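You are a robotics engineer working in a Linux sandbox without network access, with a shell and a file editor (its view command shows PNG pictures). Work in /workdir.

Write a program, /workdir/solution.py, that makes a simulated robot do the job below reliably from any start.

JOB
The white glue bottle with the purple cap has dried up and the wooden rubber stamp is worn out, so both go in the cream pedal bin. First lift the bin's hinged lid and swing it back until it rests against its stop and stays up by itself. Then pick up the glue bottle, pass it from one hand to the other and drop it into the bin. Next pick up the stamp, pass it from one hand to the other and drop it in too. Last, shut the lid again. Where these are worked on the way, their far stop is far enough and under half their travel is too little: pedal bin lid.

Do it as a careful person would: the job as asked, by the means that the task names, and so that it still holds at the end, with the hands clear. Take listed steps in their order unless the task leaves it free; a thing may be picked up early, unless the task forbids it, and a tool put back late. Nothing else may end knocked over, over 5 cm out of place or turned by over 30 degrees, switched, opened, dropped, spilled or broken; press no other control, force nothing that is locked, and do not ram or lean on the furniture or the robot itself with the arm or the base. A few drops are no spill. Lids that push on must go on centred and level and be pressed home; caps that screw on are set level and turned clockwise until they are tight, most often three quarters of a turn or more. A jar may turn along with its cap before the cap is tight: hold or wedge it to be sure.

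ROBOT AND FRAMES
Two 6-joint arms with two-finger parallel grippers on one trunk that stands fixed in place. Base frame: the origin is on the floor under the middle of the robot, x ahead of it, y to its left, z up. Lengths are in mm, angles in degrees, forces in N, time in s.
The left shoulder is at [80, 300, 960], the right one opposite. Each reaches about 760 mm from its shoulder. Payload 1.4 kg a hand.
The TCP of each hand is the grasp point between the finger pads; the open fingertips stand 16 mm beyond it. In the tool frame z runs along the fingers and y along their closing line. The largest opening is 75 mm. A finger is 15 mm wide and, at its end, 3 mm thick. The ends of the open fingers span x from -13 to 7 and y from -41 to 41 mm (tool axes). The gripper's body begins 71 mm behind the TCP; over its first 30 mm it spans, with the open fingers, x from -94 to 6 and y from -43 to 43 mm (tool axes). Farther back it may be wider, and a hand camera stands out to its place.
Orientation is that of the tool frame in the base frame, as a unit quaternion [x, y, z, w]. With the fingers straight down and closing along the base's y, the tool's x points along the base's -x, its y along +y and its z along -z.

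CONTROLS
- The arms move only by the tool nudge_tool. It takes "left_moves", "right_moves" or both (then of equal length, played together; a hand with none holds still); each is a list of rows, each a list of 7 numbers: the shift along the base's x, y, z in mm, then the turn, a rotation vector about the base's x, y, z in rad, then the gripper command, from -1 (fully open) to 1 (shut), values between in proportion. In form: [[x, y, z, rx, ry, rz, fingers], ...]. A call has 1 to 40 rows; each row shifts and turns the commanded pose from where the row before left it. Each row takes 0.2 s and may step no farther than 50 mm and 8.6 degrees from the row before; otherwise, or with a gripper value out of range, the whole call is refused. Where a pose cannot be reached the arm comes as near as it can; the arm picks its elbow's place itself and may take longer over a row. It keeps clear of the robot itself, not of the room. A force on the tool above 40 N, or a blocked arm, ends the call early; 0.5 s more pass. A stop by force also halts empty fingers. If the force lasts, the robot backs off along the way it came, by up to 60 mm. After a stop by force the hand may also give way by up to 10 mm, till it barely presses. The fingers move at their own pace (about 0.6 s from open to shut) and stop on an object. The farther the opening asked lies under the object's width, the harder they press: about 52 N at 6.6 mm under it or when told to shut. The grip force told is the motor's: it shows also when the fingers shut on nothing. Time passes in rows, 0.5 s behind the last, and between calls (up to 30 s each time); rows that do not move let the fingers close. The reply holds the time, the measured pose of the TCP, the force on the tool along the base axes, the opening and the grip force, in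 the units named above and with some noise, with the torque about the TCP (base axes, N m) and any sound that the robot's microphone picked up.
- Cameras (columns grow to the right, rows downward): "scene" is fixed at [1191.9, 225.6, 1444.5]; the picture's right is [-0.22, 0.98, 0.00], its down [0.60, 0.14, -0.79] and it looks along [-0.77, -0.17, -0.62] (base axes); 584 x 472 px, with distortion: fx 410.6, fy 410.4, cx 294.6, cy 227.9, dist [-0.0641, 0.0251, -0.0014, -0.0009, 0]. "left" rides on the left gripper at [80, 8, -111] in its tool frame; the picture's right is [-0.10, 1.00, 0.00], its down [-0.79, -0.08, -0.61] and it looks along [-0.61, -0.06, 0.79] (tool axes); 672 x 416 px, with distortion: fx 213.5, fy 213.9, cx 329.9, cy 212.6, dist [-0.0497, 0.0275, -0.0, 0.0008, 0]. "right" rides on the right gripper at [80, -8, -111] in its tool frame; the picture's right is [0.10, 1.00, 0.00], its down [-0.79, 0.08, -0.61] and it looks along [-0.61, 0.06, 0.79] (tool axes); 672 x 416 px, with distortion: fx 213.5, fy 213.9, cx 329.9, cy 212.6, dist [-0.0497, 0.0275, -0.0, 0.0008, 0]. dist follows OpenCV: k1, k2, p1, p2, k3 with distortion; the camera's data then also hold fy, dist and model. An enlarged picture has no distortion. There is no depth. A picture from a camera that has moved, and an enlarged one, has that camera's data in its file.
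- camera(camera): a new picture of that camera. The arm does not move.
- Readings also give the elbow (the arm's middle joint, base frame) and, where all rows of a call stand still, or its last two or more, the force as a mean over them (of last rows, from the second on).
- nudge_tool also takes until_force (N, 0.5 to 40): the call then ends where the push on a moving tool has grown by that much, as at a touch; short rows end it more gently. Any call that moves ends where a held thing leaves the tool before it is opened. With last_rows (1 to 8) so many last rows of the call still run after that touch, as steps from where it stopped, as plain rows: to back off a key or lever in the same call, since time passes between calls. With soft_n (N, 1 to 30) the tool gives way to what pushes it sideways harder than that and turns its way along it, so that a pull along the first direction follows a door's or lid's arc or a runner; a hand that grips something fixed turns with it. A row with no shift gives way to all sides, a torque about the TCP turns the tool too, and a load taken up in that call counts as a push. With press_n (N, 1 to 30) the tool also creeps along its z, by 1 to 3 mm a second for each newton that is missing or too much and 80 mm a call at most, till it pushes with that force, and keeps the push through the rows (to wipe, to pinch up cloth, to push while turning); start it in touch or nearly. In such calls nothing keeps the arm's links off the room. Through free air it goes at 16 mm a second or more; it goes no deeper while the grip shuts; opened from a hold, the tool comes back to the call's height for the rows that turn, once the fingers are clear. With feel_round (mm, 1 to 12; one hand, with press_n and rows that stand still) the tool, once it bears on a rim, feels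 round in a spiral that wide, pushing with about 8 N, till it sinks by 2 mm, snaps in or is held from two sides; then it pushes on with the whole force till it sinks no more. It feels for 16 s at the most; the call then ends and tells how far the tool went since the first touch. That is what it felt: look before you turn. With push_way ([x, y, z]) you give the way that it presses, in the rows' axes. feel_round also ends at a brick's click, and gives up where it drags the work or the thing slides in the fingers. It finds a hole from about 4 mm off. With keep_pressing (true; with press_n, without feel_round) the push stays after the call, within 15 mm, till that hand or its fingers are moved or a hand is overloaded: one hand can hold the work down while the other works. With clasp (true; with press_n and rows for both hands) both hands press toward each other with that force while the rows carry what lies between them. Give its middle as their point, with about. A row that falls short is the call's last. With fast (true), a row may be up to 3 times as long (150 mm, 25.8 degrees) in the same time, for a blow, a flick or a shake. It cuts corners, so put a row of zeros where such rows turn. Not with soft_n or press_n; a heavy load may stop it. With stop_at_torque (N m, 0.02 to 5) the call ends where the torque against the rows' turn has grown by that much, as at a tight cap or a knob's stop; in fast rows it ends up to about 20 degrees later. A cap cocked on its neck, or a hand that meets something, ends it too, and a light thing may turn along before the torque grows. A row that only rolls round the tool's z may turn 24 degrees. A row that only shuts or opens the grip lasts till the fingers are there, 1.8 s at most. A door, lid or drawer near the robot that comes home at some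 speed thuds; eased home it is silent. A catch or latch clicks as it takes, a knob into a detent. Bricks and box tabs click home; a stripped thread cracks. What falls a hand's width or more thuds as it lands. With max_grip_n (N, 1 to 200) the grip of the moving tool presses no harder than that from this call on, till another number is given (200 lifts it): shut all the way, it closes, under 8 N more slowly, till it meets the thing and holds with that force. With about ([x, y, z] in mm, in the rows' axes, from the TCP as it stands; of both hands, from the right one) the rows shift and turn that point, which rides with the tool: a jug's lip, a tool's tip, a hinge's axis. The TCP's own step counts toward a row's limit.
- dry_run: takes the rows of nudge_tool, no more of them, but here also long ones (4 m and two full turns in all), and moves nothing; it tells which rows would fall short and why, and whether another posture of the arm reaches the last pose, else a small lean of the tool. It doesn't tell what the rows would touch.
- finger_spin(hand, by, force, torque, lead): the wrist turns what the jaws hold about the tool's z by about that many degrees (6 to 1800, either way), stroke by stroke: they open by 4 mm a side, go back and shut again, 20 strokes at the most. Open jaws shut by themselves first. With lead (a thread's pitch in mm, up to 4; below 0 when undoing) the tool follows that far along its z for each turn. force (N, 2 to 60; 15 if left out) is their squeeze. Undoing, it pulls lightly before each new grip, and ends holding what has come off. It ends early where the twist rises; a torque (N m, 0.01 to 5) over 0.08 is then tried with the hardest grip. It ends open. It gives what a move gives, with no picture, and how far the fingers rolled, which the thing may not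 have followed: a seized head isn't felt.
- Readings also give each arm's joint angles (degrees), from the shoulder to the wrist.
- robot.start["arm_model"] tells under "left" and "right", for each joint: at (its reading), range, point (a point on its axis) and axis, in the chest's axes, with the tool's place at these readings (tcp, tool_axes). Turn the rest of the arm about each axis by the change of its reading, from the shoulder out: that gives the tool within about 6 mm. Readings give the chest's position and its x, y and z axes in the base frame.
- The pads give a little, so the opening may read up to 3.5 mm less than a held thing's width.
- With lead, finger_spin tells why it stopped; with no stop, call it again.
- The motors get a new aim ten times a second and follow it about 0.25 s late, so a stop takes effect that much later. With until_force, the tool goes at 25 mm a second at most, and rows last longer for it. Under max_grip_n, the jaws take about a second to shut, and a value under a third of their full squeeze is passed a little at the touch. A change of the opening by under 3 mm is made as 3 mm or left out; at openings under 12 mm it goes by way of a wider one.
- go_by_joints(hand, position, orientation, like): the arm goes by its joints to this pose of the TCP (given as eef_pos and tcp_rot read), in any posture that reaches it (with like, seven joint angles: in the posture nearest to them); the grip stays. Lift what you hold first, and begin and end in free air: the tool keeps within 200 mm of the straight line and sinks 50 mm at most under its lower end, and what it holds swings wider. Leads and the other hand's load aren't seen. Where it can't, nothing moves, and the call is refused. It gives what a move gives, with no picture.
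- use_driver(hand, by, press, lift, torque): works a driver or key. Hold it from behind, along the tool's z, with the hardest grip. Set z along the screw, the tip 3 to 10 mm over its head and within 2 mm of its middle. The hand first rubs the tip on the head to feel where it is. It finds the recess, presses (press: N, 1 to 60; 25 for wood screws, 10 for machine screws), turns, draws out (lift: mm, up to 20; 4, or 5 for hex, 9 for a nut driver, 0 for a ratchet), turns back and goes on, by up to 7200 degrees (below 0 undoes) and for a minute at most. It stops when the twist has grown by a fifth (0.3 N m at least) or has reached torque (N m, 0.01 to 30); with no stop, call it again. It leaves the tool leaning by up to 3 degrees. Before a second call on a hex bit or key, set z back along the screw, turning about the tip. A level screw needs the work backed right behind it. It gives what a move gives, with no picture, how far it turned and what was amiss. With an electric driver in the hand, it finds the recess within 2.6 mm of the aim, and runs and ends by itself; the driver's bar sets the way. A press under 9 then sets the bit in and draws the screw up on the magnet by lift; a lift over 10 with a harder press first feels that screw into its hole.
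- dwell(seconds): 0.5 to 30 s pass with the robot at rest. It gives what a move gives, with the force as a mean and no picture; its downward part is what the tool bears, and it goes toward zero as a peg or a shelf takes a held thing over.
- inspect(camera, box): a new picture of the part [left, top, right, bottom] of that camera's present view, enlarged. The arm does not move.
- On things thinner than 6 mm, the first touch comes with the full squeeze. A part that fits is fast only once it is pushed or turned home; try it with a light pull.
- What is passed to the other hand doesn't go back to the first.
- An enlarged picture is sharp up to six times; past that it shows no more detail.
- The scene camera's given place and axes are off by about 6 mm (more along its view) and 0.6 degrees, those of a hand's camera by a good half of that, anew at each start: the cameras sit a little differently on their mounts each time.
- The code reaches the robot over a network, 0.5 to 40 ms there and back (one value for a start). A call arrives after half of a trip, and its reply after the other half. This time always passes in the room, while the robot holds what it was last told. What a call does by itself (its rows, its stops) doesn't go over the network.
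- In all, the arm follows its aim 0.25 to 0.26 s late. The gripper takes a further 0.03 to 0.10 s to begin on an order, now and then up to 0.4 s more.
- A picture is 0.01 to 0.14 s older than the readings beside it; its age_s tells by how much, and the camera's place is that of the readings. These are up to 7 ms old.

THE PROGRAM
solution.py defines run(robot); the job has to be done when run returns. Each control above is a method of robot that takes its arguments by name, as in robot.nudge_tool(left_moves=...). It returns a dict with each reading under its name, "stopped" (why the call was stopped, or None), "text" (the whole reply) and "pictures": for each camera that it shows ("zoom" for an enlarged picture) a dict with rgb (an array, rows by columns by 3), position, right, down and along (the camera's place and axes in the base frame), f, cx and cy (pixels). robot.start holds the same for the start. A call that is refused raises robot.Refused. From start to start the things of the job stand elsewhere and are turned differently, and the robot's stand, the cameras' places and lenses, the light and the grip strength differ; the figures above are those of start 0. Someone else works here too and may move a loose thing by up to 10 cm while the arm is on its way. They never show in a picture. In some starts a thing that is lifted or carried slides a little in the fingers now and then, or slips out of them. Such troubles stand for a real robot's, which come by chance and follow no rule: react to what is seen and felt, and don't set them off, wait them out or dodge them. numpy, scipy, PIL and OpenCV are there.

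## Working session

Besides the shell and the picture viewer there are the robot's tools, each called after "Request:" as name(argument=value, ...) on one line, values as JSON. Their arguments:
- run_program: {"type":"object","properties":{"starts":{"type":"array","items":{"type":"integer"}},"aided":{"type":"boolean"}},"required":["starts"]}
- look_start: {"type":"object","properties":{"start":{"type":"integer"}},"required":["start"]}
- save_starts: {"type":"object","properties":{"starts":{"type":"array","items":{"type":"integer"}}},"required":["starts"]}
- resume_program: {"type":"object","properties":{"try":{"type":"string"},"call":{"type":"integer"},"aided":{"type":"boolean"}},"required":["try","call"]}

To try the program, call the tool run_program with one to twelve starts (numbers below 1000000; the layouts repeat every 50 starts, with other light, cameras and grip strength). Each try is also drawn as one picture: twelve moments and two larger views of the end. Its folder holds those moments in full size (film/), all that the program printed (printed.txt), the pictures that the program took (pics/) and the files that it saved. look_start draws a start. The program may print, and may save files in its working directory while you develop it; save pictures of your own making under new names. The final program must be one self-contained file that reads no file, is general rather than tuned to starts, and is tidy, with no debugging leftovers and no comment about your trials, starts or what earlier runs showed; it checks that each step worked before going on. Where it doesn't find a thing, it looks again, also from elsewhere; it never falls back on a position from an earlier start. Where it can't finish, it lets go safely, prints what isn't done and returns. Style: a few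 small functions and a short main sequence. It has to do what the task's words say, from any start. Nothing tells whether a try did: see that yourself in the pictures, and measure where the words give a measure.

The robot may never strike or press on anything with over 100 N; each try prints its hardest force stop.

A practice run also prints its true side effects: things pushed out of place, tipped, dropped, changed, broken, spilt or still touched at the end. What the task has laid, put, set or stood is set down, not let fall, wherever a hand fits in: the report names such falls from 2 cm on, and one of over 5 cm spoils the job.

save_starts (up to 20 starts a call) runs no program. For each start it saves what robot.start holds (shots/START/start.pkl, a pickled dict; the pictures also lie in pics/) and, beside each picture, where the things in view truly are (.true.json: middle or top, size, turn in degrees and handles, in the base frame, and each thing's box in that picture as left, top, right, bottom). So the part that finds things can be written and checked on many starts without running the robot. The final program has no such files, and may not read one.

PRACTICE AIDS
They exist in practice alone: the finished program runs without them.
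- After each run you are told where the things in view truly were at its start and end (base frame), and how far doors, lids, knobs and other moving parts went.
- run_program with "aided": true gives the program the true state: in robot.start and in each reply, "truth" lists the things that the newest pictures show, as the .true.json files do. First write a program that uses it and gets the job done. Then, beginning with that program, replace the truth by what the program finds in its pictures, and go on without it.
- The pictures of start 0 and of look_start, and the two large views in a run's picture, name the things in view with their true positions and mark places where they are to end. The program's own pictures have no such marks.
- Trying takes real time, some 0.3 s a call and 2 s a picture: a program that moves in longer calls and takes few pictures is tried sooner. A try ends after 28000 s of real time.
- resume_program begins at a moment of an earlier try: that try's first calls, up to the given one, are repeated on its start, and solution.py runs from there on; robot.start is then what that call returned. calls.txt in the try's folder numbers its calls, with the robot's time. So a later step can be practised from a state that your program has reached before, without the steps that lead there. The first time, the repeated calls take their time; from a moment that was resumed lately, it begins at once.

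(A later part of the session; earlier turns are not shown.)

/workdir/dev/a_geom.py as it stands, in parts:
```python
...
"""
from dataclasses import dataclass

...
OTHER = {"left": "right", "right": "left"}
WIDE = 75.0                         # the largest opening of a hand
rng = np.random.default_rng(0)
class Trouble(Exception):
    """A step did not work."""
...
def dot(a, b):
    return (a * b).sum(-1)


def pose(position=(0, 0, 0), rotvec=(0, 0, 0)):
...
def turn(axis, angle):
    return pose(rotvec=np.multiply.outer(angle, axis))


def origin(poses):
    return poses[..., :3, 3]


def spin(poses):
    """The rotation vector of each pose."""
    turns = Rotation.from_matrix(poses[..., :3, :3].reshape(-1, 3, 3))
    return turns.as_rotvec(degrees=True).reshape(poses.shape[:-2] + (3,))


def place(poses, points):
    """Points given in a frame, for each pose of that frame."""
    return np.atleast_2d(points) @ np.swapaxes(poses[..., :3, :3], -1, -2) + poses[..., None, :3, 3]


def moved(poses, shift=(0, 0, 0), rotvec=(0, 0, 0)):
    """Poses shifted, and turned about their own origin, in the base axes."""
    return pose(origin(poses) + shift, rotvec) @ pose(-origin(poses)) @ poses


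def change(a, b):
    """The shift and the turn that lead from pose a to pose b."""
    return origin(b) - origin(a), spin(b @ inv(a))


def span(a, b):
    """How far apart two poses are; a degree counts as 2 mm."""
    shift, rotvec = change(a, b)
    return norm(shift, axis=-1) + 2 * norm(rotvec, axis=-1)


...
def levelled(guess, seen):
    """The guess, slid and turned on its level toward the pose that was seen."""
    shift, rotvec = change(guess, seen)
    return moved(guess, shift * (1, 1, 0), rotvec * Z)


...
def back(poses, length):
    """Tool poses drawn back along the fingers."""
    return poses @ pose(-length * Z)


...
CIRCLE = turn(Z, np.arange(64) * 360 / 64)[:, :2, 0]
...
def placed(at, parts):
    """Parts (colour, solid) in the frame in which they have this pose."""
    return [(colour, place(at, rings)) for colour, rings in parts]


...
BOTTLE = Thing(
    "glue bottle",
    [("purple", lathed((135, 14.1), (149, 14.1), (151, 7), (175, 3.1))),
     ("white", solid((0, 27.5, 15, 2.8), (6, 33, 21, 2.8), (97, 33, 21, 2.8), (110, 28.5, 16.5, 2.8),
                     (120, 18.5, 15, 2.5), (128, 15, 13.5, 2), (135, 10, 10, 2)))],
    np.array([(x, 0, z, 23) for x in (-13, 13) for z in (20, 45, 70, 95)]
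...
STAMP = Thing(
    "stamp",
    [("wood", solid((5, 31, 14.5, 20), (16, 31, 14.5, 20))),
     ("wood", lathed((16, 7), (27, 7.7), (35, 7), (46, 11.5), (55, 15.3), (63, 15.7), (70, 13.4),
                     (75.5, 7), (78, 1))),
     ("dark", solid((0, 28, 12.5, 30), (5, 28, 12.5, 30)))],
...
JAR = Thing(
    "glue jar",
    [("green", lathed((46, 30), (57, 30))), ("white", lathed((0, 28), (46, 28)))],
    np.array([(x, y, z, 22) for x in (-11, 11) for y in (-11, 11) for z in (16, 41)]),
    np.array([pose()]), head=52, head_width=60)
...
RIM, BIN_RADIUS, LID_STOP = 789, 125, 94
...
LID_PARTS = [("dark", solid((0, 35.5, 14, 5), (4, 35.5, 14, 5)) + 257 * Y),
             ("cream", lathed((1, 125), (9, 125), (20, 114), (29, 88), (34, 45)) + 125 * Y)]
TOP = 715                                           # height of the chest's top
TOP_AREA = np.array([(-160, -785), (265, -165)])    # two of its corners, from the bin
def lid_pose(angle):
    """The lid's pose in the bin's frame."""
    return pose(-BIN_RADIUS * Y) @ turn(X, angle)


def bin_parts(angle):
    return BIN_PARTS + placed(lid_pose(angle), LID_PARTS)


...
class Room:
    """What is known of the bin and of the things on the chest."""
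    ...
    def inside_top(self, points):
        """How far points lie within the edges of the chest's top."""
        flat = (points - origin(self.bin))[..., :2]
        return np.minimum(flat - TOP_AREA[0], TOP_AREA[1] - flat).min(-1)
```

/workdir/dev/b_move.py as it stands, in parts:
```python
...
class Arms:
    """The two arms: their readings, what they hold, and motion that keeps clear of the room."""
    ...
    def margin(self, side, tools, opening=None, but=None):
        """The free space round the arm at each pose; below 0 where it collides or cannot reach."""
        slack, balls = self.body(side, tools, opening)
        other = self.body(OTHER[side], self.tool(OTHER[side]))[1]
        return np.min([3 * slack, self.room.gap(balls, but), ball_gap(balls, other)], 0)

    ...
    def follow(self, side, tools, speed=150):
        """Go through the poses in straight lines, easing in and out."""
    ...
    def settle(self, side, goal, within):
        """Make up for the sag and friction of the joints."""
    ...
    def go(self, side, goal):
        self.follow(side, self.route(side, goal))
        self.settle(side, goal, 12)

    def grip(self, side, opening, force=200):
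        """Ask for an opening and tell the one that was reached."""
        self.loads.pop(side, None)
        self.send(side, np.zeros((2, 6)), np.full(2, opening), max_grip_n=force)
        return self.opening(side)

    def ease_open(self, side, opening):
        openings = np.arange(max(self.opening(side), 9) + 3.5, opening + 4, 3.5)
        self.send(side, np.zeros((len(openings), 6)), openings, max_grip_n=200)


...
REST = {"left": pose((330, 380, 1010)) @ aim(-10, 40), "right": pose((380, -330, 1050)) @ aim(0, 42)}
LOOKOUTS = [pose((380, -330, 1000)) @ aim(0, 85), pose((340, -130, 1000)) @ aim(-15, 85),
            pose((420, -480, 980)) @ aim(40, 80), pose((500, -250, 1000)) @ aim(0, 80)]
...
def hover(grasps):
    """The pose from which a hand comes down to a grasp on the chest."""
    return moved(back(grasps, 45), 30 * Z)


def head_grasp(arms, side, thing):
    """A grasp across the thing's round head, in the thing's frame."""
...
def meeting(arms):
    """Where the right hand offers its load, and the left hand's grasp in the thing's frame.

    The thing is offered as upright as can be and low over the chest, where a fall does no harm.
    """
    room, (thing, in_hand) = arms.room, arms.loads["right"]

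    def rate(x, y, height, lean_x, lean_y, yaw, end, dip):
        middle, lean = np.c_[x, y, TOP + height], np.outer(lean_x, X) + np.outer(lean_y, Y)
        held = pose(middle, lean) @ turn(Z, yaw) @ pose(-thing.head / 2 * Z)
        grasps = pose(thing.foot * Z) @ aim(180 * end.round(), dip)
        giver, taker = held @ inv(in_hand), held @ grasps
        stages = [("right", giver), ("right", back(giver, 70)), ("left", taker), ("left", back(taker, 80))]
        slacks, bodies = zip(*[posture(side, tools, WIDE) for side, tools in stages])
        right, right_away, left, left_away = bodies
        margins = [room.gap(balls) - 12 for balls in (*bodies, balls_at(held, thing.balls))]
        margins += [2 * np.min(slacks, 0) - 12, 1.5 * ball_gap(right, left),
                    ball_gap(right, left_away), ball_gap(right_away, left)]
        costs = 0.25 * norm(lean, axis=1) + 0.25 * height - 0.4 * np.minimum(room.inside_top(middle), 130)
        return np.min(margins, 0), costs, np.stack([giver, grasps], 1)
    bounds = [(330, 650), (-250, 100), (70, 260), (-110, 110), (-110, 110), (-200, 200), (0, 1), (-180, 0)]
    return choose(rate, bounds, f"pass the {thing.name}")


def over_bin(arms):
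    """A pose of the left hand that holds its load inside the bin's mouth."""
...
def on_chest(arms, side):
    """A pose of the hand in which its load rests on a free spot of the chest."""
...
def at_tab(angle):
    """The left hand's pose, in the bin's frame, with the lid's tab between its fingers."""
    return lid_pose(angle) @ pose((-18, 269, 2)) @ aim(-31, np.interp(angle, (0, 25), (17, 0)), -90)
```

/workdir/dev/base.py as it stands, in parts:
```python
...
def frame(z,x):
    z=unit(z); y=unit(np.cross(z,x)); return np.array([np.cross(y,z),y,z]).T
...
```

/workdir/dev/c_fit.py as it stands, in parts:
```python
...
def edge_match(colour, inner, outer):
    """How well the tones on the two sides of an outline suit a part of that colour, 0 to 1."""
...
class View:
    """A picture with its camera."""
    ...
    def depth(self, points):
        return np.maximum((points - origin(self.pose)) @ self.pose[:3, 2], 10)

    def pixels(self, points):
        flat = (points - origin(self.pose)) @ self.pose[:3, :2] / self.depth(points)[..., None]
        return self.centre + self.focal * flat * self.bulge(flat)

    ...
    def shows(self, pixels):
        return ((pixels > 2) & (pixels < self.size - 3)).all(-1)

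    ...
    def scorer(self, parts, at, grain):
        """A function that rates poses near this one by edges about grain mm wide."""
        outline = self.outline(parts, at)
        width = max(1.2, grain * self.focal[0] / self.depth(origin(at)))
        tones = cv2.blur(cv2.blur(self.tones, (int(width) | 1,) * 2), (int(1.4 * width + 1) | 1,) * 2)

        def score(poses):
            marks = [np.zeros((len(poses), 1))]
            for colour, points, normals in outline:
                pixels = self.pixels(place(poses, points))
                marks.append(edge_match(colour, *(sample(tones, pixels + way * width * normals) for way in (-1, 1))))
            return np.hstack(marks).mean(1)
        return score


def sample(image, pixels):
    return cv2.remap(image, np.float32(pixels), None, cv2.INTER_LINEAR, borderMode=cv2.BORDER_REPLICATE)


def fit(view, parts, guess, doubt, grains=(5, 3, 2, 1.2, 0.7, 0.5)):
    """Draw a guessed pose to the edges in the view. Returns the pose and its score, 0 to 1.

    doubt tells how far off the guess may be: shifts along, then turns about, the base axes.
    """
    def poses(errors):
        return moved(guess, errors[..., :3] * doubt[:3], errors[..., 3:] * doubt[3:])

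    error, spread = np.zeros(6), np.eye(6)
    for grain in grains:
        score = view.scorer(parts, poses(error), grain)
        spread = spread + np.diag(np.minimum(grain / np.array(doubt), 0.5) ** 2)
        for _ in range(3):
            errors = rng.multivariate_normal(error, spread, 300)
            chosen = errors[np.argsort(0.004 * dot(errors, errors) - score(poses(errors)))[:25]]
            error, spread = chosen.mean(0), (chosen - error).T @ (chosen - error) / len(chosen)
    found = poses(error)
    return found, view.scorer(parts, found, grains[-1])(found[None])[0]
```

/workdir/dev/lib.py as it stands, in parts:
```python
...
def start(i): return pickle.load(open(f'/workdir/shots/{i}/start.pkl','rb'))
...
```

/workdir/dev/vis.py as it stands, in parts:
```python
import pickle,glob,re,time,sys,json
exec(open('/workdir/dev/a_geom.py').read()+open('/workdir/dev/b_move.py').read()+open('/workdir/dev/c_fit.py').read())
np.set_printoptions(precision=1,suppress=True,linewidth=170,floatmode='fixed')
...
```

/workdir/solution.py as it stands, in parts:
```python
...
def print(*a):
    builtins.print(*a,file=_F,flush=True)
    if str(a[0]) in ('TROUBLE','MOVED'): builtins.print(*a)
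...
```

```bash
cd /workdir/dev && sed -i 's/(0, 1), (-180, 0)\]/(0, 1), (-200, 20)]/' b_move.py && python3 - <<'E'
s=open('c_fit.py').read()
a=s.index('def fit(')
s=s[:a]+'''def fit(view, parts, guess, doubt, grains=(5, 3, 2, 1.2, 0.8)):
    """Draw a guessed pose to the edges in the view. Returns its score, 0 to 1, and the pose.

    doubt tells how far off the guess may be: shifts along, then turns about, the base axes.
    """
    def poses(errors):
        return moved(guess, errors[..., :3] * doubt[:3], errors[..., 3:] * doubt[3:])

    error, spread = np.zeros(6), np.eye(6)
    for grain in grains:
        score = view.scorer(parts, poses(error), grain)
        spread = spread + np.diag(np.minimum(grain / np.array(doubt), 0.5) ** 2)
        for _ in range(3):
            errors = rng.multivariate_normal(error, spread, 300)
            chosen = errors[np.argsort(0.004 * dot(errors, errors) - score(poses(errors)))[:25]]
            error, spread = chosen.mean(0), (chosen - error).T @ (chosen - error) / len(chosen)
    return view.scorer(parts, poses(error), grains[-1])(poses(error)[None])[0], poses(error)


def best_fit(view, parts, guesses, doubt):
    """Fit the most promising of the guesses, each more than once if they are few."""
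    errors = rng.normal(0, 0.6, (60, 6)) * doubt
    marks = [view.scorer(parts, at, 4)(moved(at, errors[:, :3], errors[:, 3:])).max() for at in guesses]
    fits = [fit(view, parts, guesses[k], doubt) for k in np.resize(np.argsort(marks)[::-1], 4)]
    return max(fits, key=lambda found: found[0])


def spots(view, colour, radius, points, count):
    """Those of the points round which the view best shows a patch of this colour and radius."""
    inner, outer = 0.7 * CIRCLE[::4] @ (X, Y), 1.35 * CIRCLE[::4] @ view.pose[:3, :2].T
    tones = cv2.blur(view.tones, (3, 3))
    sides = [sample(tones, view.pixels(points[:, None] + radius * ring)) for ring in (inner, outer)]
    pixels = view.pixels(points)
    marks = edge_match(colour, *sides).mean(1) * view.shows(pixels)
    while count and marks.max() > 0.15:
        k, count = marks.argmax(), count - 1
        yield points[k]
        marks[norm(pixels - pixels[k], axis=1) < 1.5 * radius * view.scale(points[k])] = 0


def grid(corners, heights, step):
    return np.stack(np.meshgrid(*[np.arange(a, b, step) for a, b in zip(*corners)], heights), -1).reshape(-1, 3)


'''
s=s.replace('''    def pixels(self''','''    def scale(self, point):
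        """Pixels per mm at a point."""
        return self.focal[0] / self.depth(point)

    def pixels(self''').replace("grain * self.focal[0] / self.depth(origin(at))","grain * self.scale(origin(at))")
open('c_fit.py','w').write(s)
E
cat > d_eyes.py <<'E'
# ---------------------------------------------------------------- looking

FINGERTIPS = np.array([(5.8, -39.4, 15), (5.8, 39.4, 15)])      # of the open hand, in the tool frame
DOUBT = {"scene": (8, 8, 3, 0.5, 0.5, 8), "left": (9, 9, 9, 3, 3, 5), "right": (9, 9, 9, 3, 3, 5)}
SEEN = 0.4                          # the least score of a fit that is believed


class Eyes:
    """The three cameras. What they find is entered in the room."""

    def __init__(self, robot, room):
        self.robot, self.room = robot, room
        self.mount_errors = {camera: np.zeros(3) for camera in DOUBT}

    def view(self, camera):
        return View(self.robot.camera(camera=camera)["pictures"][camera], self.mount_errors[camera])

    def zoom(self, camera, view, points, border):
        """An enlarged picture of the part of a view that holds the points and a border round them."""
        pixels = np.clip(view.pixels(points), 0, view.size)
        reach = np.ptp(pixels, axis=0) / 2 + border * view.scale(points.mean(0))
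        half = np.clip((reach / view.size).max(), 1 / 12, 1 / 2) * view.size
        middle = np.clip((pixels.min(0) + pixels.max(0)) / 2, half, view.size - half)
        reply = self.robot.inspect(camera=camera, box=np.r_[middle - half, middle + half].astype(int).tolist())
        return View(reply["pictures"]["zoom"], self.mount_errors[camera])

    def calibrate_hand(self, side, tool):
        """Learn where a hand's camera sits from where it sees the dark fingertips against the wall."""
        tips = place(tool, FINGERTIPS)
        view = self.zoom(side, self.view(side), tips, 25)
        light = cv2.blur(view.tones.mean(-1), (3, 3))
        labels = cv2.connectedComponents(np.uint8(light < np.median(light) - 0.5))[1]
        dark = np.argwhere(labels)
        if len(dark):
            nearest = dark[cKDTree(dark[:, ::-1]).query(view.pixels(tips - 15 * tool[:3, 2]))[1]]
            ends = [np.argwhere(labels == labels[row, column])[:30, ::-1].mean(0) for row, column in nearest]
            rays = view.points(np.array(ends), view.depth(tips)) - origin(view.pose)
            rays *= norm(tips[0] - tips[1]) / max(norm(rays[0] - rays[1]), 1)
            error = place(inv(view.pose), tips - rays).mean(0)
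            if norm(error) < 18:
                self.mount_errors[side] = error

    def calibrate_scene(self, shift):
        """Shift the scene camera, and with it all that it has found."""
        self.mount_errors["scene"] += shift @ View(self.robot.start["pictures"]["scene"]).pose[:3, :3]
        self.room.bin = moved(self.room.bin, shift)
        self.room.things = {thing: moved(at, shift) for thing, at in self.room.things.items()}

    def find_bin(self, camera):
        """Search the view for the bin and measure the angle of its lid."""
        view, doubt = self.view(camera), np.multiply(DOUBT[camera], (2, 2, 2, 1, 1, 0.5))
        area = grid([(250, -50), (850, 500)], RIM, 10)
        fits = [(*fit(view, bin_parts(angle), pose(spot), doubt, (12, 8, 5, 3, 2)), angle)
                for angle, colour in ((0, "cream"), (LID_STOP, "dark"))
                for spot in spots(view, colour, BIN_RADIUS, area, 2)]
        if not fits:
            return False
        _, at, angle = max(fits, key=lambda found: found[0])
        outline = np.vstack([place(at @ lid_pose(a), LID_PARTS[1][1][0]) for a in (0, angle)])
        close = self.zoom(camera, view, outline, 50)
        score, seen = best_fit(close, bin_parts(angle), [at], doubt / 2)
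        if angle:
            lids = seen @ lid_pose(np.arange(70, 100, 3))
            angle = spin(inv(seen) @ best_fit(close, LID_PARTS, lids, (1, 1, 1, 2, 0.2, 0.2))[1])[0]
        if score > SEEN:
            self.room.bin, self.room.lid_angle = levelled(pose(RIM * Z), seen), angle
        return score > SEEN

    def find(self, camera, thing, view=None):
        """Search the chest's top for a thing, standing or lying."""
        view, head = view or self.view(camera), pose(thing.head * Z)
        heads = pose(TOP * Z) @ turn(Z, np.arange(0, 360, 15))[:, None] @ thing.rests @ head
        heads, eye = heads.reshape(-1, 4, 4), origin(view.pose)
        area = grid(origin(self.room.bin)[:2] + TOP_AREA, origin(heads)[:2, 2], 5)
        for spot in spots(view, thing.parts[0][0], thing.head_width / 2, area, 3):
            along = (origin(heads)[:, 2:] - eye[2]) / (spot[2] - eye[2])
            guesses = moved(heads, eye + along * (spot - eye) - origin(heads))
            guesses = guesses[self.room.inside_top(origin(guesses)) > -20]
            close = self.zoom(camera, view, spot[None], thing.head + 30)
            score, seen = best_fit(close, placed(inv(head), thing.parts), guesses, DOUBT[camera])
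            if score > SEEN:
                self.room.things[thing] = levelled(guesses[span(guesses, seen).argmin()], seen) @ inv(head)
                return True
        return False

    def sight(self, side, parts, guesses, what):
        """The pose, near one of the guesses, at which a hand's camera sees the parts."""
        points = np.vstack([rings.reshape(-1, 3) for _, rings in parts])
        close = self.zoom(side, self.view(side), place(np.array(guesses), points).reshape(-1, 3), 30)
        score, seen = best_fit(close, parts, guesses, DOUBT[side])
        if score < 0.75 * SEEN:
            raise Trouble(f"the {side} hand does not see the {what} where it should be")
        return seen


E
cat > e_job.py <<'E'
# ---------------------------------------------------------------- the job

class Job:
    """The steps of the job. Each checks its result and raises Trouble where that is amiss."""

    def __init__(self, robot):
        self.room = Room()
        self.arms, self.eyes = Arms(robot, self.room), Eyes(robot, self.room)
        self.errors = (Trouble, robot.Refused)
        self.on_top, self.passed = [BOTTLE, STAMP, JAR], []

    def attempt(self, step, *arguments):
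        """Do a step; after a trouble, get the hands clear and go on from what is then the case."""
        for _ in range(6):
            try:
                step(*arguments)
                return True
            except self.errors as trouble:
                print(f"Trouble: {trouble}.")
                self.clear_hands()
        return False

    def clear_hands(self):
        """Withdraw each hand but the one that is to keep hold of a thing."""
        keeper = min(self.arms.loads, default=None)
        for side in OTHER:
            if side != keeper and self.room.bin is not None:
                with suppress(*self.errors):
                    self.withdraw(side)

    def withdraw(self, side):
        arms = self.arms
        arms.grip(side, max(arms.asked[side], 55))
        away = back(arms.tool(side), 70)
        here, there = arms.margin(side, np.array([arms.tool(side), away]))
        if span(arms.tool(side), REST[side]) > 50 and there > min(here, 0):
            arms.follow(side, [away], speed=100)
        arms.go(side, REST[side])

    def get_ready(self):
        for side in OTHER:
            self.arms.follow(side, [moved(self.arms.tool(side), 60 * Z), REST[side]])
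            self.eyes.calibrate_hand(side, self.arms.tool(side))
        self.look_at_bin()
        self.look_round(self.on_top)

    def look_at_bin(self):
        if not any(self.eyes.find_bin(camera) for camera in ("scene", "left", "right")):
            raise Trouble("the bin is not to be seen")

    def look_round(self, things):
        """Find things on the chest, if need be from the right hand. Returns those not found."""
        view = self.eyes.view("scene")
        missing = [thing for thing in things if not self.eyes.find("scene", thing, view)]
        for lookout in LOOKOUTS:
            if missing:
                self.arms.go("right", lookout)
                missing = [thing for thing in missing if not self.eyes.find("right", thing)]
        return missing

    def close_in(self, side, parts, goal, distances, what):
        """Steer a hand to a goal by its own camera; the parts are given in the goal's frame."""
        for distance in distances:
            goal = self.eyes.sight(side, parts, [goal], what)
            self.arms.follow(side, [back(goal, distance + 15), back(goal, distance)], speed=70)
        goal = self.eyes.sight(side, parts, [goal], what)
        self.arms.settle(side, goal, 2)

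    def take_tab(self):
        arms, room = self.arms, self.room
        grasp, lid = at_tab(room.lid_angle), lid_pose(room.lid_angle)
        goal = room.bin @ grasp
        arms.go("left", moved(back(goal, 55), 35 * lid[:3, 2]))
        arms.grip("left", 45)
        self.close_in("left", placed(inv(grasp) @ lid, LID_PARTS), goal, [20], "lid")
        if room.lid_angle == 0:
            self.eyes.calibrate_scene(change(goal, arms.tool("left"))[0] * (1, 1, 0))
        if not 2.5 < arms.grip("left", 0, force=16) < 18:
            raise Trouble("the fingers missed the lid's tab")

    def turn_lid(self, angle, speed):
        """Lead the held tab along its arc, from the angle at which the hand is now."""
        tool = self.arms.tool("left")
        _, y, z = origin(inv(self.room.bin @ lid_pose(0)) @ tool)
        arc = self.room.bin @ at_tab(np.linspace(np.degrees(np.arctan2(z, y)), angle, 25))
        self.arms.follow("left", moved(arc, *change(arc[0], tool)), speed)

    def swing_lid(self, angle):
        """Swing the lid to one of its ends, ease it home there and check that it stays."""
        self.look_at_bin()
        if abs(self.room.lid_angle - angle) > 2.5:
            way = np.sign(angle - self.room.lid_angle)
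            self.take_tab()
            self.turn_lid(angle - 7 * way, speed=80)
            self.turn_lid(angle + 3 * way, speed=15)
            self.arms.ease_open("left", 40)
            self.withdraw("left")
            self.look_at_bin()
        if abs(self.room.lid_angle - angle) > 2.5:
            raise Trouble(f"the lid stands at {self.room.lid_angle:.0f} degrees")

    def hover_over(self, side, thing):
        """Bring a hand above a thing, following it if it is moved meanwhile. Returns the grasp."""
        arms, things = self.arms, self.room.things
        grasp = head_grasp(arms, side, thing)
        for _ in range(4):
            arms.go(side, hover(things[thing] @ grasp))
            view = self.eyes.view("scene")
            for other in self.on_top:
                if other is not thing:
                    self.eyes.find("scene", other, view)
            if not self.eyes.find(side, thing) and not self.eyes.find("scene", thing, view):
                raise Trouble(f"the {thing.name} is no longer in sight")
            grasp = head_grasp(arms, side, thing)
            if span(arms.tool(side), hover(things[thing] @ grasp)) < 50:
                return grasp
        raise Trouble(f"the {thing.name} is not where it seemed to be")

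    def pick_up(self, side, thing):
        arms = self.arms
        grasp = self.hover_over(side, thing)
        arms.grip(side, thing.head_width + 30)
        self.close_in(side, placed(inv(grasp), thing.parts), self.room.things[thing] @ grasp, [10], thing.name)
        if abs(arms.grip(side, 0) - thing.head_width + 1) > 6:
            raise Trouble(f"the fingers missed the head of the {thing.name}")
        arms.loads[side] = thing, inv(grasp)
        del self.room.things[thing]
        arms.follow(side, [moved(arms.tool(side), 45 * Z)], speed=80)

    def look_in_hand(self, side):
        """See how the load sits in the fingers, where it may have slid or swung."""
        (thing, in_hand), tool = self.arms.loads[side], self.arms.tool(side)
        seen = self.eyes.sight(side, placed(in_hand, thing.parts), tool @ turn(Y, np.arange(-90, 91, 7.5)), thing.name)
        self.arms.loads[side] = thing, inv(tool) @ seen @ in_hand

    def pass_over(self, thing):
        """The left hand takes the thing by its foot; only then does the right hand let go."""
        arms = self.arms
        with suppress(Trouble):
            self.look_in_hand("right")
        offer, grasp = meeting(arms)
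        arms.go("right", offer)
        goal = arms.tool("right") @ arms.loads["right"][1] @ grasp
        arms.grip("left", WIDE)
        arms.go("left", back(goal, 80))
        self.close_in("left", placed(inv(grasp), thing.parts), goal, [45], thing.name)
        if abs(arms.grip("left", 0) - thing.foot_width) > 7:
            raise Trouble(f"the left hand missed the {thing.name}")
        arms.loads["left"] = thing, inv(grasp)
        self.withdraw("right")
        self.passed.append(thing)

    def drop_in_bin(self, thing):
        arms = self.arms
        goal = over_bin(arms)
        arms.go("left", moved(goal, 135 * Z))
        parts = placed(inv(goal) @ self.room.bin, bin_parts(LID_STOP))
        goal = levelled(goal, self.eyes.sight("left", parts, [goal], "open bin"))
        arms.follow("left", [moved(goal, 110 * Z), goal], speed=100)
        arms.grip("left", WIDE)
        if arms.grip("left", 0) > 5:
            raise Trouble(f"the {thing.name} is caught in the fingers")
        self.on_top.remove(thing)
        arms.follow("left", [moved(goal, 135 * Z)])

    def throw_away(self, thing):
        if thing in self.on_top and not self.arms.loads:
            self.look_at_bin()
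            if thing in self.look_round([thing]):
                raise Trouble(f"the {thing.name} is not on the chest")
            self.pick_up("left" if thing in self.passed else "right", thing)
        if "right" in self.arms.loads:
            self.pass_over(thing)
        if "left" in self.arms.loads:
            self.drop_in_bin(thing)
        self.arms.go("left", REST["left"])

    def give_up(self):
        """Set down on the chest what a hand still holds, and get the hands clear."""
        for side in list(self.arms.loads):
            with suppress(*self.errors):
                goal = on_chest(self.arms, side)
                self.arms.go(side, moved(goal, 40 * Z))
                self.arms.settle(side, goal, 5)
                self.arms.grip(side, WIDE)
        self.clear_hands()


def run(robot):
    job = Job(robot)
    steps = [("find the bin", job.get_ready),
             ("open the lid", job.swing_lid, LID_STOP),
             ("throw the glue bottle away", job.throw_away, BOTTLE),
             ("throw the stamp away", job.throw_away, STAMP),
             ("shut the lid", job.swing_lid, 0)]
    while steps and job.attempt(*steps[0][1:]):
        steps.pop(0)
    if steps:
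        job.give_up()
        print("Not done: " + ", ".join(step[0] for step in steps) + ".")
    else:
        print("The glue bottle and the stamp are in the bin and its lid is shut.")
E
sed -i 's/^from dataclasses import dataclass/from contextlib import suppress\nfrom dataclasses import dataclass/' a_geom.py
cat > spy.py <<'E'


# ======================= DEV WRAPPER
import pickle,time,sys,traceback
np.set_printoptions(precision=1,suppress=True,linewidth=170)
_F=open('dbg.txt','w')
def dbg(*a): print(*a,file=_F,flush=True)
LOG=[]; TAG=['']
class Spy:
    def __init__(s,r): s.r=r; s.start=r.start; s.Refused=r.Refused; s.T={}; s.last=r.start; s.tr(r.start); s.n=0
    def tr(s,r):
        for t in r.get('truth',[]): s.T[t['name']]=t
    def nudge_tool(s,**k):
        k=hook(s,k)
        r=s.last=s.r.nudge_tool(**k); h=list(k)[0][:-6]; s.n+=1; s.tr(r)
        dbg('     ',s.n,h,len(k[h+'_moves']),'t',r['time'],r[h+'_eef_pos'],'F',r[h+'_ft_force'],'gap',r['left_finger_gap'],r['right_finger_gap'],r[h+'_grip_force'],r['stopped'] or '',[l[:90] for l in r['text'].split('\n') if not l.startswith(('left_','right_','chest','time','stopped')) and 'allow' not in l] or '')
        return r
    def keep(s,cam,r,key):
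        s.tr(r); s.n+=1; p=dict(r['pictures'][key]); p['rgb']=cv2.imencode('.png',p['rgb'])[1]
        LOG.append(dict(tag=' '.join(TAG[1:]),cam=cam,pic=p,truth=dict(s.T),now={k:v for k,v in s.last.items() if k not in('pictures','text','truth')},err=JOB.eyes.mount_errors[cam.rstrip('z')].copy(),fits=[],bin=JOB.room.bin)); return r
    def camera(s,camera): return s.keep(camera,s.r.camera(camera=camera),camera)
    def inspect(s,camera,box): return s.keep(camera+'z',s.r.inspect(camera=camera,box=box),'zoom')
def hook(s,k): return k
NAMES={BOTTLE:'glue bottle',STAMP:'rubber stamp',JAR:'glue jar'}
def _wrap(cls,name):
    f=getattr(cls,name)
    def g(self,*a,**k):
        t=' '.join([name]+[getattr(x,'name',str(x)) for x in a if isinstance(x,(str,int,Thing))]); TAG.append(t); dbg(' '*len(TAG)+t)
        try:
            r=f(self,*a,**k); T=SPY.T
            if name=='find':
                th=a[1]; t=T.get(NAMES[th])
                if r: at=self.room.things[th]; c=place(at,{BOTTLE:87.5,STAMP:39,JAR:27}[th]*Z)[0]; dbg('FOUND',a[0],th.name,c,'tilt',round(np.degrees(np.arccos(at[2,2]))),*(('err',c-t['centre'],round((np.degrees(np.arctan2(at[1,0],at[0,0]))-t['yaw']+90)%180-90),t['tilt']) if t else ()))
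                else: dbg('MISSED',a[0],th.name,t and t['centre'])
            if name=='find_bin': dbg('BIN',r,*((origin(self.room.bin),spin(self.room.bin)[2].round(1),round(self.room.lid_angle,1)) if r else ()),*(('true',T['pedal bin']['centre'],T['pedal bin']['yaw'],T['pedal bin lid']['now']) if T else ()))
            if name.startswith('calibrate'): dbg('CAL',self.mount_errors)
            if name=='turn_lid' and T: dbg('LID',T['pedal bin lid']['now'],T['pedal bin']['centre'],T['pedal bin']['tilt'])
            if name in('close_in',) and T:
                t=T[{'lid':'pedal bin lid','stamp':'rubber stamp'}.get(a[-1],a[-1])]; dbg('TRUEINTOOL',a[-1],place(inv(self.arms.tool(a[0])),t.get('handles',[t['centre']])[0])[0])
            return r
        except Trouble as e:
            if not hasattr(e,'told'): e.told=1; dbg('TROUBLE',e)
            raise
        finally: TAG.pop()
    setattr(cls,name,g)
for n in 'withdraw close_in take_tab turn_lid swing_lid hover_over pick_up look_in_hand pass_over drop_in_bin give_up'.split(): _wrap(Job,n)
for n in 'calibrate_hand calibrate_scene find_bin find'.split(): _wrap(Eyes,n)
_bf=best_fit
def best_fit(view,parts,guesses,doubt):
    t0=time.process_time(); s,at=_bf(view,parts,guesses,doubt); g=np.array(guesses); k=span(g,at).argmin()
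    dbg('FIT',len(LOG)-1,TAG[-1],round(s,2),f'{k}/{len(g)}',*change(g[k],at),round(time.process_time()-t0,1)); LOG[-1]['fits'].append(dict(parts=parts,guesses=g,doubt=doubt,score=s,at=at)); return s,at
_Job=Job; _run=run
def Job(r):
    global JOB; JOB=_Job(r); return JOB
def run(robot):
    global SPY; SPY=Spy(robot)
    try: _run(SPY)
    finally: pickle.dump(LOG,open('log.pkl','wb'))
E
cat > mk.sh <<'E'
#!/bin/bash
cd /workdir/dev
{ cat a_geom.py; cat b_move.py c_fit.py d_eyes.py e_job.py; } > final.py
cat final.py "$@" > ../solution.py
python3 -c "import ast;ast.parse(open('/workdir/solution.py').read())" && wc -l final.py
E
chmod +x mk.sh; ./mk.sh spy.py; python3 -m pyflakes final.py 2>&1 | head
```

```text
926 final.py
python3.13: No module named pyflakes
```

Request:
run_program(starts=[50,51,52,55], aided=true)

```text
start 50: the program crashed; ended at 64 s after 42 calls; force stops 0; side effects: none; picture: runs/008_start50/film.png
truly, at the start (base frame, mm): pedal bin lid middle [590.0, 221.0, 803.0], turned to -0.0 degrees (shut 0.0, open 94.0); glue bottle middle [514.0, -109.0, 802.0], turned -162.0 degrees; rubber stamp middle [617.0, -227.0, 754.0], turned -130.0 degrees; top chest drawer middle [581.0, -269.0, 608.0], slid to 0.0 (shut 0.0, open 290.0); glue jar lid middle [720.0, -210.0, 767.0], turned -90.0 degrees; glue jar middle [720.0, -210.0, 742.0], turned -90.0 degrees; pedal bin middle [590.0, 220.0, 612.0], turned 180.0 degrees
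truly, at the end (base frame, mm): pedal bin lid middle [590.0, 72.0, 914.0], turned to 94.0 degrees (shut 0.0, open 94.0); glue bottle middle [514.0, -109.0, 802.0], turned -162.0 degrees; bin top [590.0, 220.0, 464.0], turned 180.0 degrees; rubber stamp middle [617.0, -227.0, 754.0], turned -130.0 degrees; glue jar lid middle [720.0, -210.0, 767.0], turned -90.0 degrees; top chest drawer middle [581.0, -269.0, 608.0], slid to 0.0 (shut 0.0, open 290.0)
truly, parts that move: pedal bin lid turns from 0 (shut) to 94 (open) degrees: -0 at the start, -0 to 94 on the way, 94 at the end; top chest drawer slides from 0 (shut) to 290 (open) mm: 0 at the start, 0 to 0 on the way, 0 at the end; pedal turns from 0 (shut) to 6 (open) degrees: -0 at the start, -0 to -0 on the way, -0 at the end
solution.py:959: RuntimeWarning: invalid value encountered in arccos
  if r: at=self.room.things[th]; c=place(at,{BOTTLE:87.5,STAMP:39,JAR:27}[th]*Z)[0]; dbg('FOUND',a[0],th.name,c,'tilt',round(np.degrees(np.arccos(at[2,2]))),*(('err',c-t['centre'],round((np.degrees(np.arctan2(at[1,0],at[0,0]))-t['yaw']+90)%180-90),t['tilt']) if t else ()))
Traceback (most recent call last):
  File "solution.py", line 983, in run
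    try: _run(SPY)
         ~~~~^^^^^
  File "solution.py", line 920, in run
    while steps and job.attempt(*steps[0][1:]):
                    ~~~~~~~~~~~^^^^^^^^^^^^^^^
  File "solution.py", line 740, in attempt
    step(*arguments)
    ~~~~^^^^^^^^^^^^
  File "solution.py", line 893, in throw_away
    if thing in self.look_round([thing]):
                ~~~~~~~~~~~~~~~^^^^^^^^^
  File "solution.py", line 782, in look_round
    missing = [thing for thing in missing if not self.eyes.find("right", thing)]
                                                 ~~~~~~~~~~~~~~^^^^^^^^^^^^^^^^
  File "solution.py", line 959, in g
    if r: at=self.room.things[th]; c=place(at,{BOTTLE:87.5,STAMP:39,JAR:27}[th]*Z)[0]; dbg('FOUND',a[0],th.name,c,'tilt',round(np.degrees(np.arccos(at[2,2]))),*(('err',c-t['centre'],round((np.degrees(np.arctan2(at[1,0],at[0,0]))-t['yaw']+90)%180-90),t['tilt']) if t else ()))
                                                                                                                         ~~~~~^^^^^^^^^^^^^^^^^^^^^^^^^^^^^^^^
ValueError: cannot convert float NaN to integer

start 51: the program ran to its end; ended at 290 s after 210 calls; force stops 0; side effects: none; picture: runs/008_start51/film.png
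truly, at the start (base frame, mm): pedal bin lid middle [540.0, 271.0, 803.0], turned to -0.0 degrees (shut 0.0, open 94.0); glue bottle middle [613.0, -53.0, 802.0], turned -135.0 degrees; rubber stamp middle [522.0, -205.0, 754.0], turned -45.0 degrees; top chest drawer middle [531.0, -219.0, 608.0], slid to 0.0 (shut 0.0, open 290.0); glue jar lid middle [670.0, -160.0, 767.0], turned -90.0 degrees; glue jar middle [670.0, -160.0, 742.0], turned -90.0 degrees; pedal bin middle [540.0, 270.0, 612.0], turned 180.0 degrees; second chest drawer middle [531.0, -219.0, 465.0], slid to 0.0 (shut 0.0, open 290.0); pedal middle [540.0, 420.0, 479.0], turned to -0.0 degrees (shut 0.0, open 6.0)
truly, at the end (base frame, mm): pedal bin lid middle [540.0, 122.0, 914.0], turned to 94.0 degrees (shut 0.0, open 94.0); glue bottle middle [507.0, 264.0, 485.0], turned 175.0 degrees; bin top [540.0, 270.0, 464.0], turned -180.0 degrees; rubber stamp middle [522.0, -205.0, 754.0], turned -45.0 degrees; glue jar lid middle [670.0, -160.0, 767.0], turned -90.0 degrees
truly, parts that move: pedal bin lid turns from 0 (shut) to 94 (open) degrees: -0 at the start, -0 to 94 on the way, 94 at the end; top chest drawer slides from 0 (shut) to 290 (open) mm: 0 at the start, 0 to 0 on the way, 0 at the end; second chest drawer slides from 0 (shut) to 290 (open) mm: 0 at the start, 0 to 0 on the way, 0 at the end; pedal turns from 0 (shut) to 6 (open) degrees: -0 at the start, -0 to -0 on the way, -0 at the end
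Trouble: no room to grasp the stamp.
Trouble: no room to grasp the stamp.
Trouble: no room to grasp the stamp.
Trouble: no room to grasp the stamp.
Trouble: the stamp is no longer in sight.
Trouble: the stamp is no longer in sight.
Not done: throw the stamp away, shut the lid.

start 52: the program ran to its end; ended at 345 s after 241 calls; force stops 0; side effects: none; picture: runs/008_start52/film.png
truly, at the start (base frame, mm): pedal bin lid middle [590.0, 171.0, 803.0], turned to -0.0 degrees (shut 0.0, open 94.0); glue bottle middle [657.0, -170.0, 802.0], turned -61.0 degrees; rubber stamp middle [533.0, -291.0, 754.0], turned -35.0 degrees; top chest drawer middle [581.0, -319.0, 608.0], slid to 0.0 (shut 0.0, open 290.0); glue jar lid middle [720.0, -260.0, 767.0], turned -90.0 degrees; glue jar middle [720.0, -260.0, 742.0], turned -90.0 degrees; pedal bin middle [590.0, 170.0, 612.0], turned 180.0 degrees
truly, at the end (base frame, mm): pedal bin lid middle [590.0, 21.0, 914.0], turned to 94.0 degrees (shut 0.0, open 94.0); glue bottle middle [552.0, 138.0, 485.0], turned 26.0 degrees; rubber stamp middle [533.0, -291.0, 754.0], turned -35.0 degrees; glue jar lid middle [720.0, -260.0, 767.0], turned -90.0 degrees
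truly, parts that move: pedal bin lid turns from 0 (shut) to 94 (open) degrees: -0 at the start, -0 to 94 on the way, 94 at the end; top chest drawer slides from 0 (shut) to 290 (open) mm: 0 at the start, 0 to 0 on the way, 0 at the end; pedal turns from 0 (shut) to 6 (open) degrees: -0 at the start, -0 to -0 on the way, -0 at the end; second chest drawer slides from 0 (shut) to 290 (open) mm: 0 at the start, 0 to 0 on the way, 0 at the end
Trouble: the left hand does not see the glue bottle where it should be.
Trouble: the left hand does not see the glue bottle where it should be.
Trouble: the left hand does not see the open bin where it should be.
Trouble: the stamp is no longer in sight.
Trouble: no room to grasp the stamp.
Trouble: no room to grasp the stamp.
Trouble: no room to grasp the stamp.
Trouble: no room to grasp the stamp.
Trouble: no room to grasp the stamp.
Not done: throw the stamp away, shut the lid.

start 55: the program crashed; ended at 8 s after 10 calls; force stops 0; side effects: none; picture: runs/008_start55/film.png
truly, at the start (base frame, mm): pedal bin lid middle [490.0, 171.0, 803.0], turned to -0.0 degrees (shut 0.0, open 94.0); glue bottle middle [377.0, -280.0, 802.0], turned -85.0 degrees; rubber stamp middle [464.0, -448.0, 754.0], turned -163.0 degrees; glue jar lid middle [620.0, -260.0, 767.0], turned -90.0 degrees; glue jar middle [620.0, -260.0, 742.0], turned -90.0 degrees; top chest drawer middle [481.0, -319.0, 608.0], slid to 0.0 (shut 0.0, open 290.0); pedal bin middle [490.0, 170.0, 612.0], turned 180.0 degrees; pedal middle [490.0, 320.0, 479.0], turned to -0.0 degrees (shut 0.0, open 6.0); second chest drawer middle [481.0, -319.0, 465.0], slid to 0.0 (shut 0.0, open 290.0)
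truly, at the end (base frame, mm): pedal bin lid middle [490.0, 171.0, 803.0], turned to -0.0 degrees (shut 0.0, open 94.0); glue bottle middle [377.0, -280.0, 802.0], turned -85.0 degrees; rubber stamp middle [464.0, -448.0, 754.0], turned -163.0 degrees; glue jar lid middle [620.0, -260.0, 767.0], turned -90.0 degrees; glue jar middle [620.0, -260.0, 742.0], turned -90.0 degrees
truly, parts that move: pedal bin lid turns from 0 (shut) to 94 (open) degrees: -0 at the start, -0 to -0 on the way, -0 at the end; top chest drawer slides from 0 (shut) to 290 (open) mm: 0 at the start, 0 to 0 on the way, 0 at the end; pedal turns from 0 (shut) to 6 (open) degrees: -0 at the start, -0 to -0 on the way, -0 at the end; second chest drawer slides from 0 (shut) to 290 (open) mm: 0 at the start, 0 to 0 on the way, 0 at the end
solution.py:959: RuntimeWarning: invalid value encountered in arccos
  if r: at=self.room.things[th]; c=place(at,{BOTTLE:87.5,STAMP:39,JAR:27}[th]*Z)[0]; dbg('FOUND',a[0],th.name,c,'tilt',round(np.degrees(np.arccos(at[2,2]))),*(('err',c-t['centre'],round((np.degrees(np.arctan2(at[1,0],at[0,0]))-t['yaw']+90)%180-90),t['tilt']) if t else ()))
Traceback (most recent call last):
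  File "solution.py", line 983, in run
    try: _run(SPY)
         ~~~~^^^^^
  File "solution.py", line 920, in run
    while steps and job.attempt(*steps[0][1:]):
                    ~~~~~~~~~~~^^^^^^^^^^^^^^^
  File "solution.py", line 740, in attempt
    step(*arguments)
    ~~~~^^^^^^^^^^^^
  File "solution.py", line 769, in get_ready
    self.look_round(self.on_top)
    ~~~~~~~~~~~~~~~^^^^^^^^^^^^^
  File "solution.py", line 778, in look_round
    missing = [thing for thing in things if not self.eyes.find("scene", thing, view)]
                                                ~~~~~~~~~~~~~~^^^^^^^^^^^^^^^^^^^^^^
  File "solution.py", line 959, in g
    if r: at=self.room.things[th]; c=place(at,{BOTTLE:87.5,STAMP:39,JAR:27}[th]*Z)[0]; dbg('FOUND',a[0],th.name,c,'tilt',round(np.degrees(np.arccos(at[2,2]))),*(('err',c-t['centre'],round((np.degrees(np.arctan2(at[1,0],at[0,0]))-t['yaw']+90)%180-90),t['tilt']) if t else ()))
                                                                                                                         ~~~~~^^^^^^^^^^^^^^^^^^^^^^^^^^^^^^^^
ValueError: cannot convert float NaN to integer
```

```bash
cd /workdir/runs && grep -E "^[A-Z]" 008_start52/dbg.txt | tr -s ' ' | cut -c1-150 | head -75; grep -E "^[A-Z]" 008_start50/dbg.txt | tr -s ' ' | cut -c1-150 | tail -22
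```

```text
CAL {'scene': array([0., 0., 0.]), 'left': array([-4.4, -0.2, 5.2]), 'right': array([0., 0., 0.])}
CAL {'scene': array([0., 0., 0.]), 'left': array([-4.4, -0.2, 5.2]), 'right': array([-1.8, -0.5, -3.7])}
FIT 5 find_bin scene 0.6 0/1 [ 0.7 2.2 -1.2] [-0. 0. 0.7] 1.1
BIN True [596.6 158.9 789. ] 0.9 0 true [590.0, 170.0, 612.0] 180.0 -0.0
FIT 7 find scene glue bottle 0.69 24/72 [ 0.9 -0.9 -1.6] [-0.5 -0.6 -5.5] 1.1
FOUND scene glue bottle [ 667.4 -177. 802.5] tilt 0 err [10.4 -7. 0.5] -4 0
FIT 8 find scene stamp 0.4 13/72 [-19.5 -0.9 1.3] [-0. -0. 3.5] 1.3
FOUND scene stamp [ 391.2 -251.8 730. ] tilt 90 err [-141.8 39.2 -24. ] -81 0
FIT 9 find scene glue jar 0.72 20/24 [ 0.6 3. -6.2] [ 0.5 -0.1 -1.4] 1.0
FOUND scene glue jar [ 732.2 -273.1 742. ] tilt 0 err [ 12.2 -13.1 0. ] 29 0
FIT 11 find_bin scene 0.59 0/1 [ 0.9 1.3 -1.2] [0. 0. 0.8] 1.3
BIN True [596.6 159. 789. ] 0.9 0 true [590.0, 170.0, 612.0] 180.0 -0.0
FIT 13 close_in left lid 0.51 0/1 [ 7.9 9.3 -7.7] [-1.7 -0. -4.5] 0.9
FIT 15 close_in left lid 0.48 0/1 [12.7 0.2 0.6] [-2.8 -1.2 -6.1] 0.7
TRUEINTOOL lid [ 8.9 -5.7 -3.1]
CAL {'scene': array([-14.3, 13.7, -11.1]), 'left': array([-4.4, -0.2, 5.2]), 'right': array([-1.8, -0.5, -3.7])}
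LID 83.8 [590.0, 170.0, 612.0] 0
LID 94.0 [590.0, 170.0, 612.0] 0
FIT 17 find_bin scene 0.42 0/1 [-2.3 -0.3 -0.8] [0.1 0. 0.8] 1.7
FIT 17 find_bin scene 0.46 7/10 [ 0.4 0.8 -0.1] [ 1. 0.2 -0.1] 1.0
BIN True [616.8 155.4 789. ] -1.0 92.0 true [590.0, 170.0, 612.0] 180.0 94.0
FIT 19 find_bin scene 0.42 0/1 [-2.9 -0.8 -0.5] [0. 0. 0.7] 0.9
FIT 19 find_bin scene 0.46 7/10 [ 0.7 0.8 -0.4] [ 0.9 0.3 -0. ] 0.7
BIN True [616.9 155.4 789. ] -1.4 91.9 true [590.0, 170.0, 612.0] 180.0 94.0
FIT 21 find scene glue bottle 0.51 24/72 [ 1.3 -0.7 0. ] [ 0.1 -0.3 0.8] 1.0
FOUND scene glue bottle [ 688.1 -165.3 802.5] tilt 0 err [31.1 4.7 0.5] 2 0
FIT 23 find scene stamp 0.27 3/72 [ -1.1 -12.1 1.8] [-0.1 -0.1 -4.2] 1.0
FIT 24 find scene stamp 0.2 51/72 [-4.5 16.5 -2.3] [-0. -0.1 3.3] 1.4
FIT 25 find scene stamp 0.23 18/72 [-7.8 -5.1 0.5] [0.1 0.3 7.3] 1.3
MISSED scene stamp [533.0, -291.0, 754.0]
FIT 26 find scene glue jar 0.64 18/24 [ 0.8 0.6 -6.6] [ 0.4 -0.2 -2.5] 0.8
FOUND scene glue jar [ 752.7 -264.1 742. ] tilt 0 err [32.7 -4.1 0. ] -3 0
FIT 28 find right glue bottle 0.67 24/72 [-2.1 -1.6 2.3] [-1.5 -0.3 2. ] 1.2
FOUND right glue bottle [ 664.8 -166.2 802.5] tilt 0 err [7.8 3.8 0.5] 3 0
FIT 30 close_in right glue bottle 0.71 0/1 [-2.8 -0.4 4.2] [-1.4 -1.2 0.6] 0.6
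FIT 32 close_in right glue bottle 0.61 0/1 [ 3.1 3.2 -1.7] [-0.4 0.9 -2.7] 0.7
TRUEINTOOL glue bottle [41.9 -5.3 41.7]
FIT 34 look_in_hand right 0.47 11/25 [ 7.1 2.8 -5.1] [ 3.1 -0.3 -0.1] 0.9
FIT 36 close_in left glue bottle 0.28 0/1 [-16.1 -21.6 3.1] [-0.7 5.3 6.6] 0.7
TROUBLE the left hand does not see the glue bottle where it should be
FIT 38 look_in_hand right 0.66 13/25 [-4.8 -5. 4.5] [-4.3 1.5 -1.9] 1.3
FIT 40 close_in left glue bottle 0.3 0/1 [-0.7 -5.6 -4. ] [-1.3 -1.1 -0.8] 1.0
TROUBLE the left hand does not see the glue bottle where it should be
FIT 42 look_in_hand right 0.62 12/25 [-1.4 -0.8 0.7] [ 0.3 -0.5 0.2] 1.2
FIT 44 close_in left glue bottle 0.35 0/1 [-2.5 1.1 -4.7] [0.4 1.4 0. ] 1.0
FIT 46 close_in left glue bottle 0.41 0/1 [-0.2 0.3 1.7] [2.6 1.5 0.9] 0.8
TRUEINTOOL glue bottle [-45.1 -4.8 -2.1]
FIT 48 drop_in_bin glue bottle 0.29 0/1 [-18.2 -2.1 -9.1] [-2.3 0.5 -2.4] 0.6
TROUBLE the left hand does not see the open bin where it should be
FIT 50 drop_in_bin glue bottle 0.34 0/1 [-25. 6. -15.8] [-3.1 0.9 0.2] 0.6
FIT 52 find_bin scene 0.39 0/1 [-0.4 0.1 0.2] [ 0. -0.1 0.1] 1.3
FIT 52 find_bin scene 0.48 7/10 [ 1.2 0.7 -0.4] [ 0.9 0.3 -0. ] 0.7
BIN False true [591.0, 169.0, 612.0] 180.0 94.0
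FIT 54 find_bin left 0.54 0/1 [ 3.5 0.1 -1.4] [-0.8 -0.8 0.2] 1.0
FIT 54 find_bin left 0.53 8/10 [-0.4 -0. -0.2] [-0.4 -0.2 0.2] 0.8
BIN True [587.2 156.8 789. ] 1.6 93.6 true [591.0, 169.0, 612.0] 180.0 94.0
FIT 56 find scene stamp 0.26 3/72 [-1.5 -9.6 1.6] [-0.2 -0. -4.2] 1.3
FIT 57 find scene stamp 0.27 11/72 [-7.8 -1.5 1.2] [-0. -0.2 -7.4] 1.2
FIT 58 find scene stamp 0.22 14/72 [ 4.4 11.8 -2.9] [-0. -0.1 -7.2] 1.2
MISSED scene stamp [533.0, -291.0, 754.0]
FIT 60 find right stamp 0.64 30/72 [-2.3 1.6 -4.5] [-0.8 -0.4 1.9] 1.0
FOUND right stamp [ 544.4 -292.7 754. ] tilt 0 err [11.4 -1.7 0. ] 7 0
FIT 62 find scene glue jar 0.7 3/24 [ 0.4 -0.7 -6.4] [ 0.5 -0.1 -2.8] 0.8
FOUND scene glue jar [ 752.6 -263.9 742. ] tilt 0 err [32.6 -3.9 0. ] -48 0
FIT 64 find right stamp 0.24 47/48 [-0.8 6. 1.6] [-5.2 1.1 3.7] 1.1
FIT 65 find right stamp 0.27 23/24 [-0.2 13.9 -5.7] [-2.3 2. 2.5] 0.9
FIT 66 find right stamp 0.22 13/24 [ 7.1 12.2 25.7] [-2.8 6.3 1.7] 0.9
MISSED right stamp [533.0, -291.0, 754.0]
FIT 67 find scene stamp 0.27 11/72 [-8.6 -1.5 0.9] [-0.2 -0.3 -6.7] 1.9
FIT 68 find scene stamp 0.25 3/72 [ 0.4 -9.4 1.3] [-0.2 -0.1 -4.5] 1.6
FIT 69 find scene stamp 0.26 17/72 [-6. 12.7 -3.8] [ 0. 0.1 -7.3] 1.1
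MISSED scene stamp [533.0, -291.0, 754.0]
TROUBLE the stamp is no longer in sight
FIT 71 find_bin scene 0.39 0/1 [-0.1 0.1 -0.1] [0. 0. 0.1] 1.1
FIT 71 find_bin scene 0.47 7/10 [ 0.7 1.1 -0.4] [1.1 0.2 0. ] 0.7
FOUND scene stamp [ 604. -237.8 754. ] tilt 0 err [-13. -10.8 0. ] 0 0
FIT 10 find scene glue jar 0.72 23/24 [ 1.6 4.5 -1.2] [ 0.4 0.1 -2.7] 1.2
FOUND scene glue jar [ 708.5 -222.4 742. ] tilt 0 err [-11.5 -12.4 0. ] 72 0
FIT 12 find_bin scene 0.58 0/1 [0.6 2.9 2.2] [0. 0.2 0.6] 1.1
BIN True [581.9 218.1 789. ] -0.5 0 true [590.0, 220.0, 612.0] 180.0 -0.0
FIT 14 close_in left lid 0.5 0/1 [ 8.4 2.2 -1.5] [-2.7 3.1 -2.9] 0.9
FIT 16 close_in left lid 0.45 0/1 [15.3 -1.5 -2.5] [-1.3 -1.2 -4.7] 0.7
TRUEINTOOL lid [ 5.4 -4. 2.3]
CAL {'scene': array([-24. , 7. , -5.1]), 'left': array([-0.2, -0.7, 7.8]), 'right': array([ 2.2, 6. , -4.8])}
LID 84.4 [590.0, 220.0, 612.0] 0
LID 94.0 [590.0, 220.0, 612.0] 0
FIT 18 find_bin scene 0.43 0/1 [-0.9 0.7 0.6] [0.1 0. 0.4] 1.6
FIT 18 find_bin scene 0.43 7/10 [0.8 0.3 0.1] [ 0.8 0.1 -0.1] 1.0
BIN True [602.6 208.3 789. ] 2.5 91.8 true [590.0, 220.0, 612.0] 180.0 94.0
FIT 20 find_bin scene 0.43 0/1 [-1. 1.5 0.8] [0.1 0. 0.7] 1.0
FIT 20 find_bin scene 0.42 7/10 [-0.3 0.6 -0.1] [ 1. 0.1 -0. ] 0.9
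BIN True [602.3 208.2 789. ] 2.6 92.0 true [590.0, 220.0, 612.0] 180.0 94.0
FIT 22 find scene glue bottle 0.32 23/72 [-2. 5.1 -2.1] [0.1 0. 3.2] 1.3
FIT 23 find scene glue bottle 0.31 17/72 [12.6 -8.2 0.8] [-0.1 0.1 -5.5] 1.0
FIT 24 find scene glue bottle 0.34 17/72 [-23.6 1.1 0.3] [ 0.1 0.1 -6.5] 0.9
MISSED scene glue bottle [514.0, -109.0, 802.0]
FIT 26 find right glue bottle 0.76 42/72 [ 1.2 -1.5 0.1] [ 0.1 -1.5 -2.7] 1.3
```

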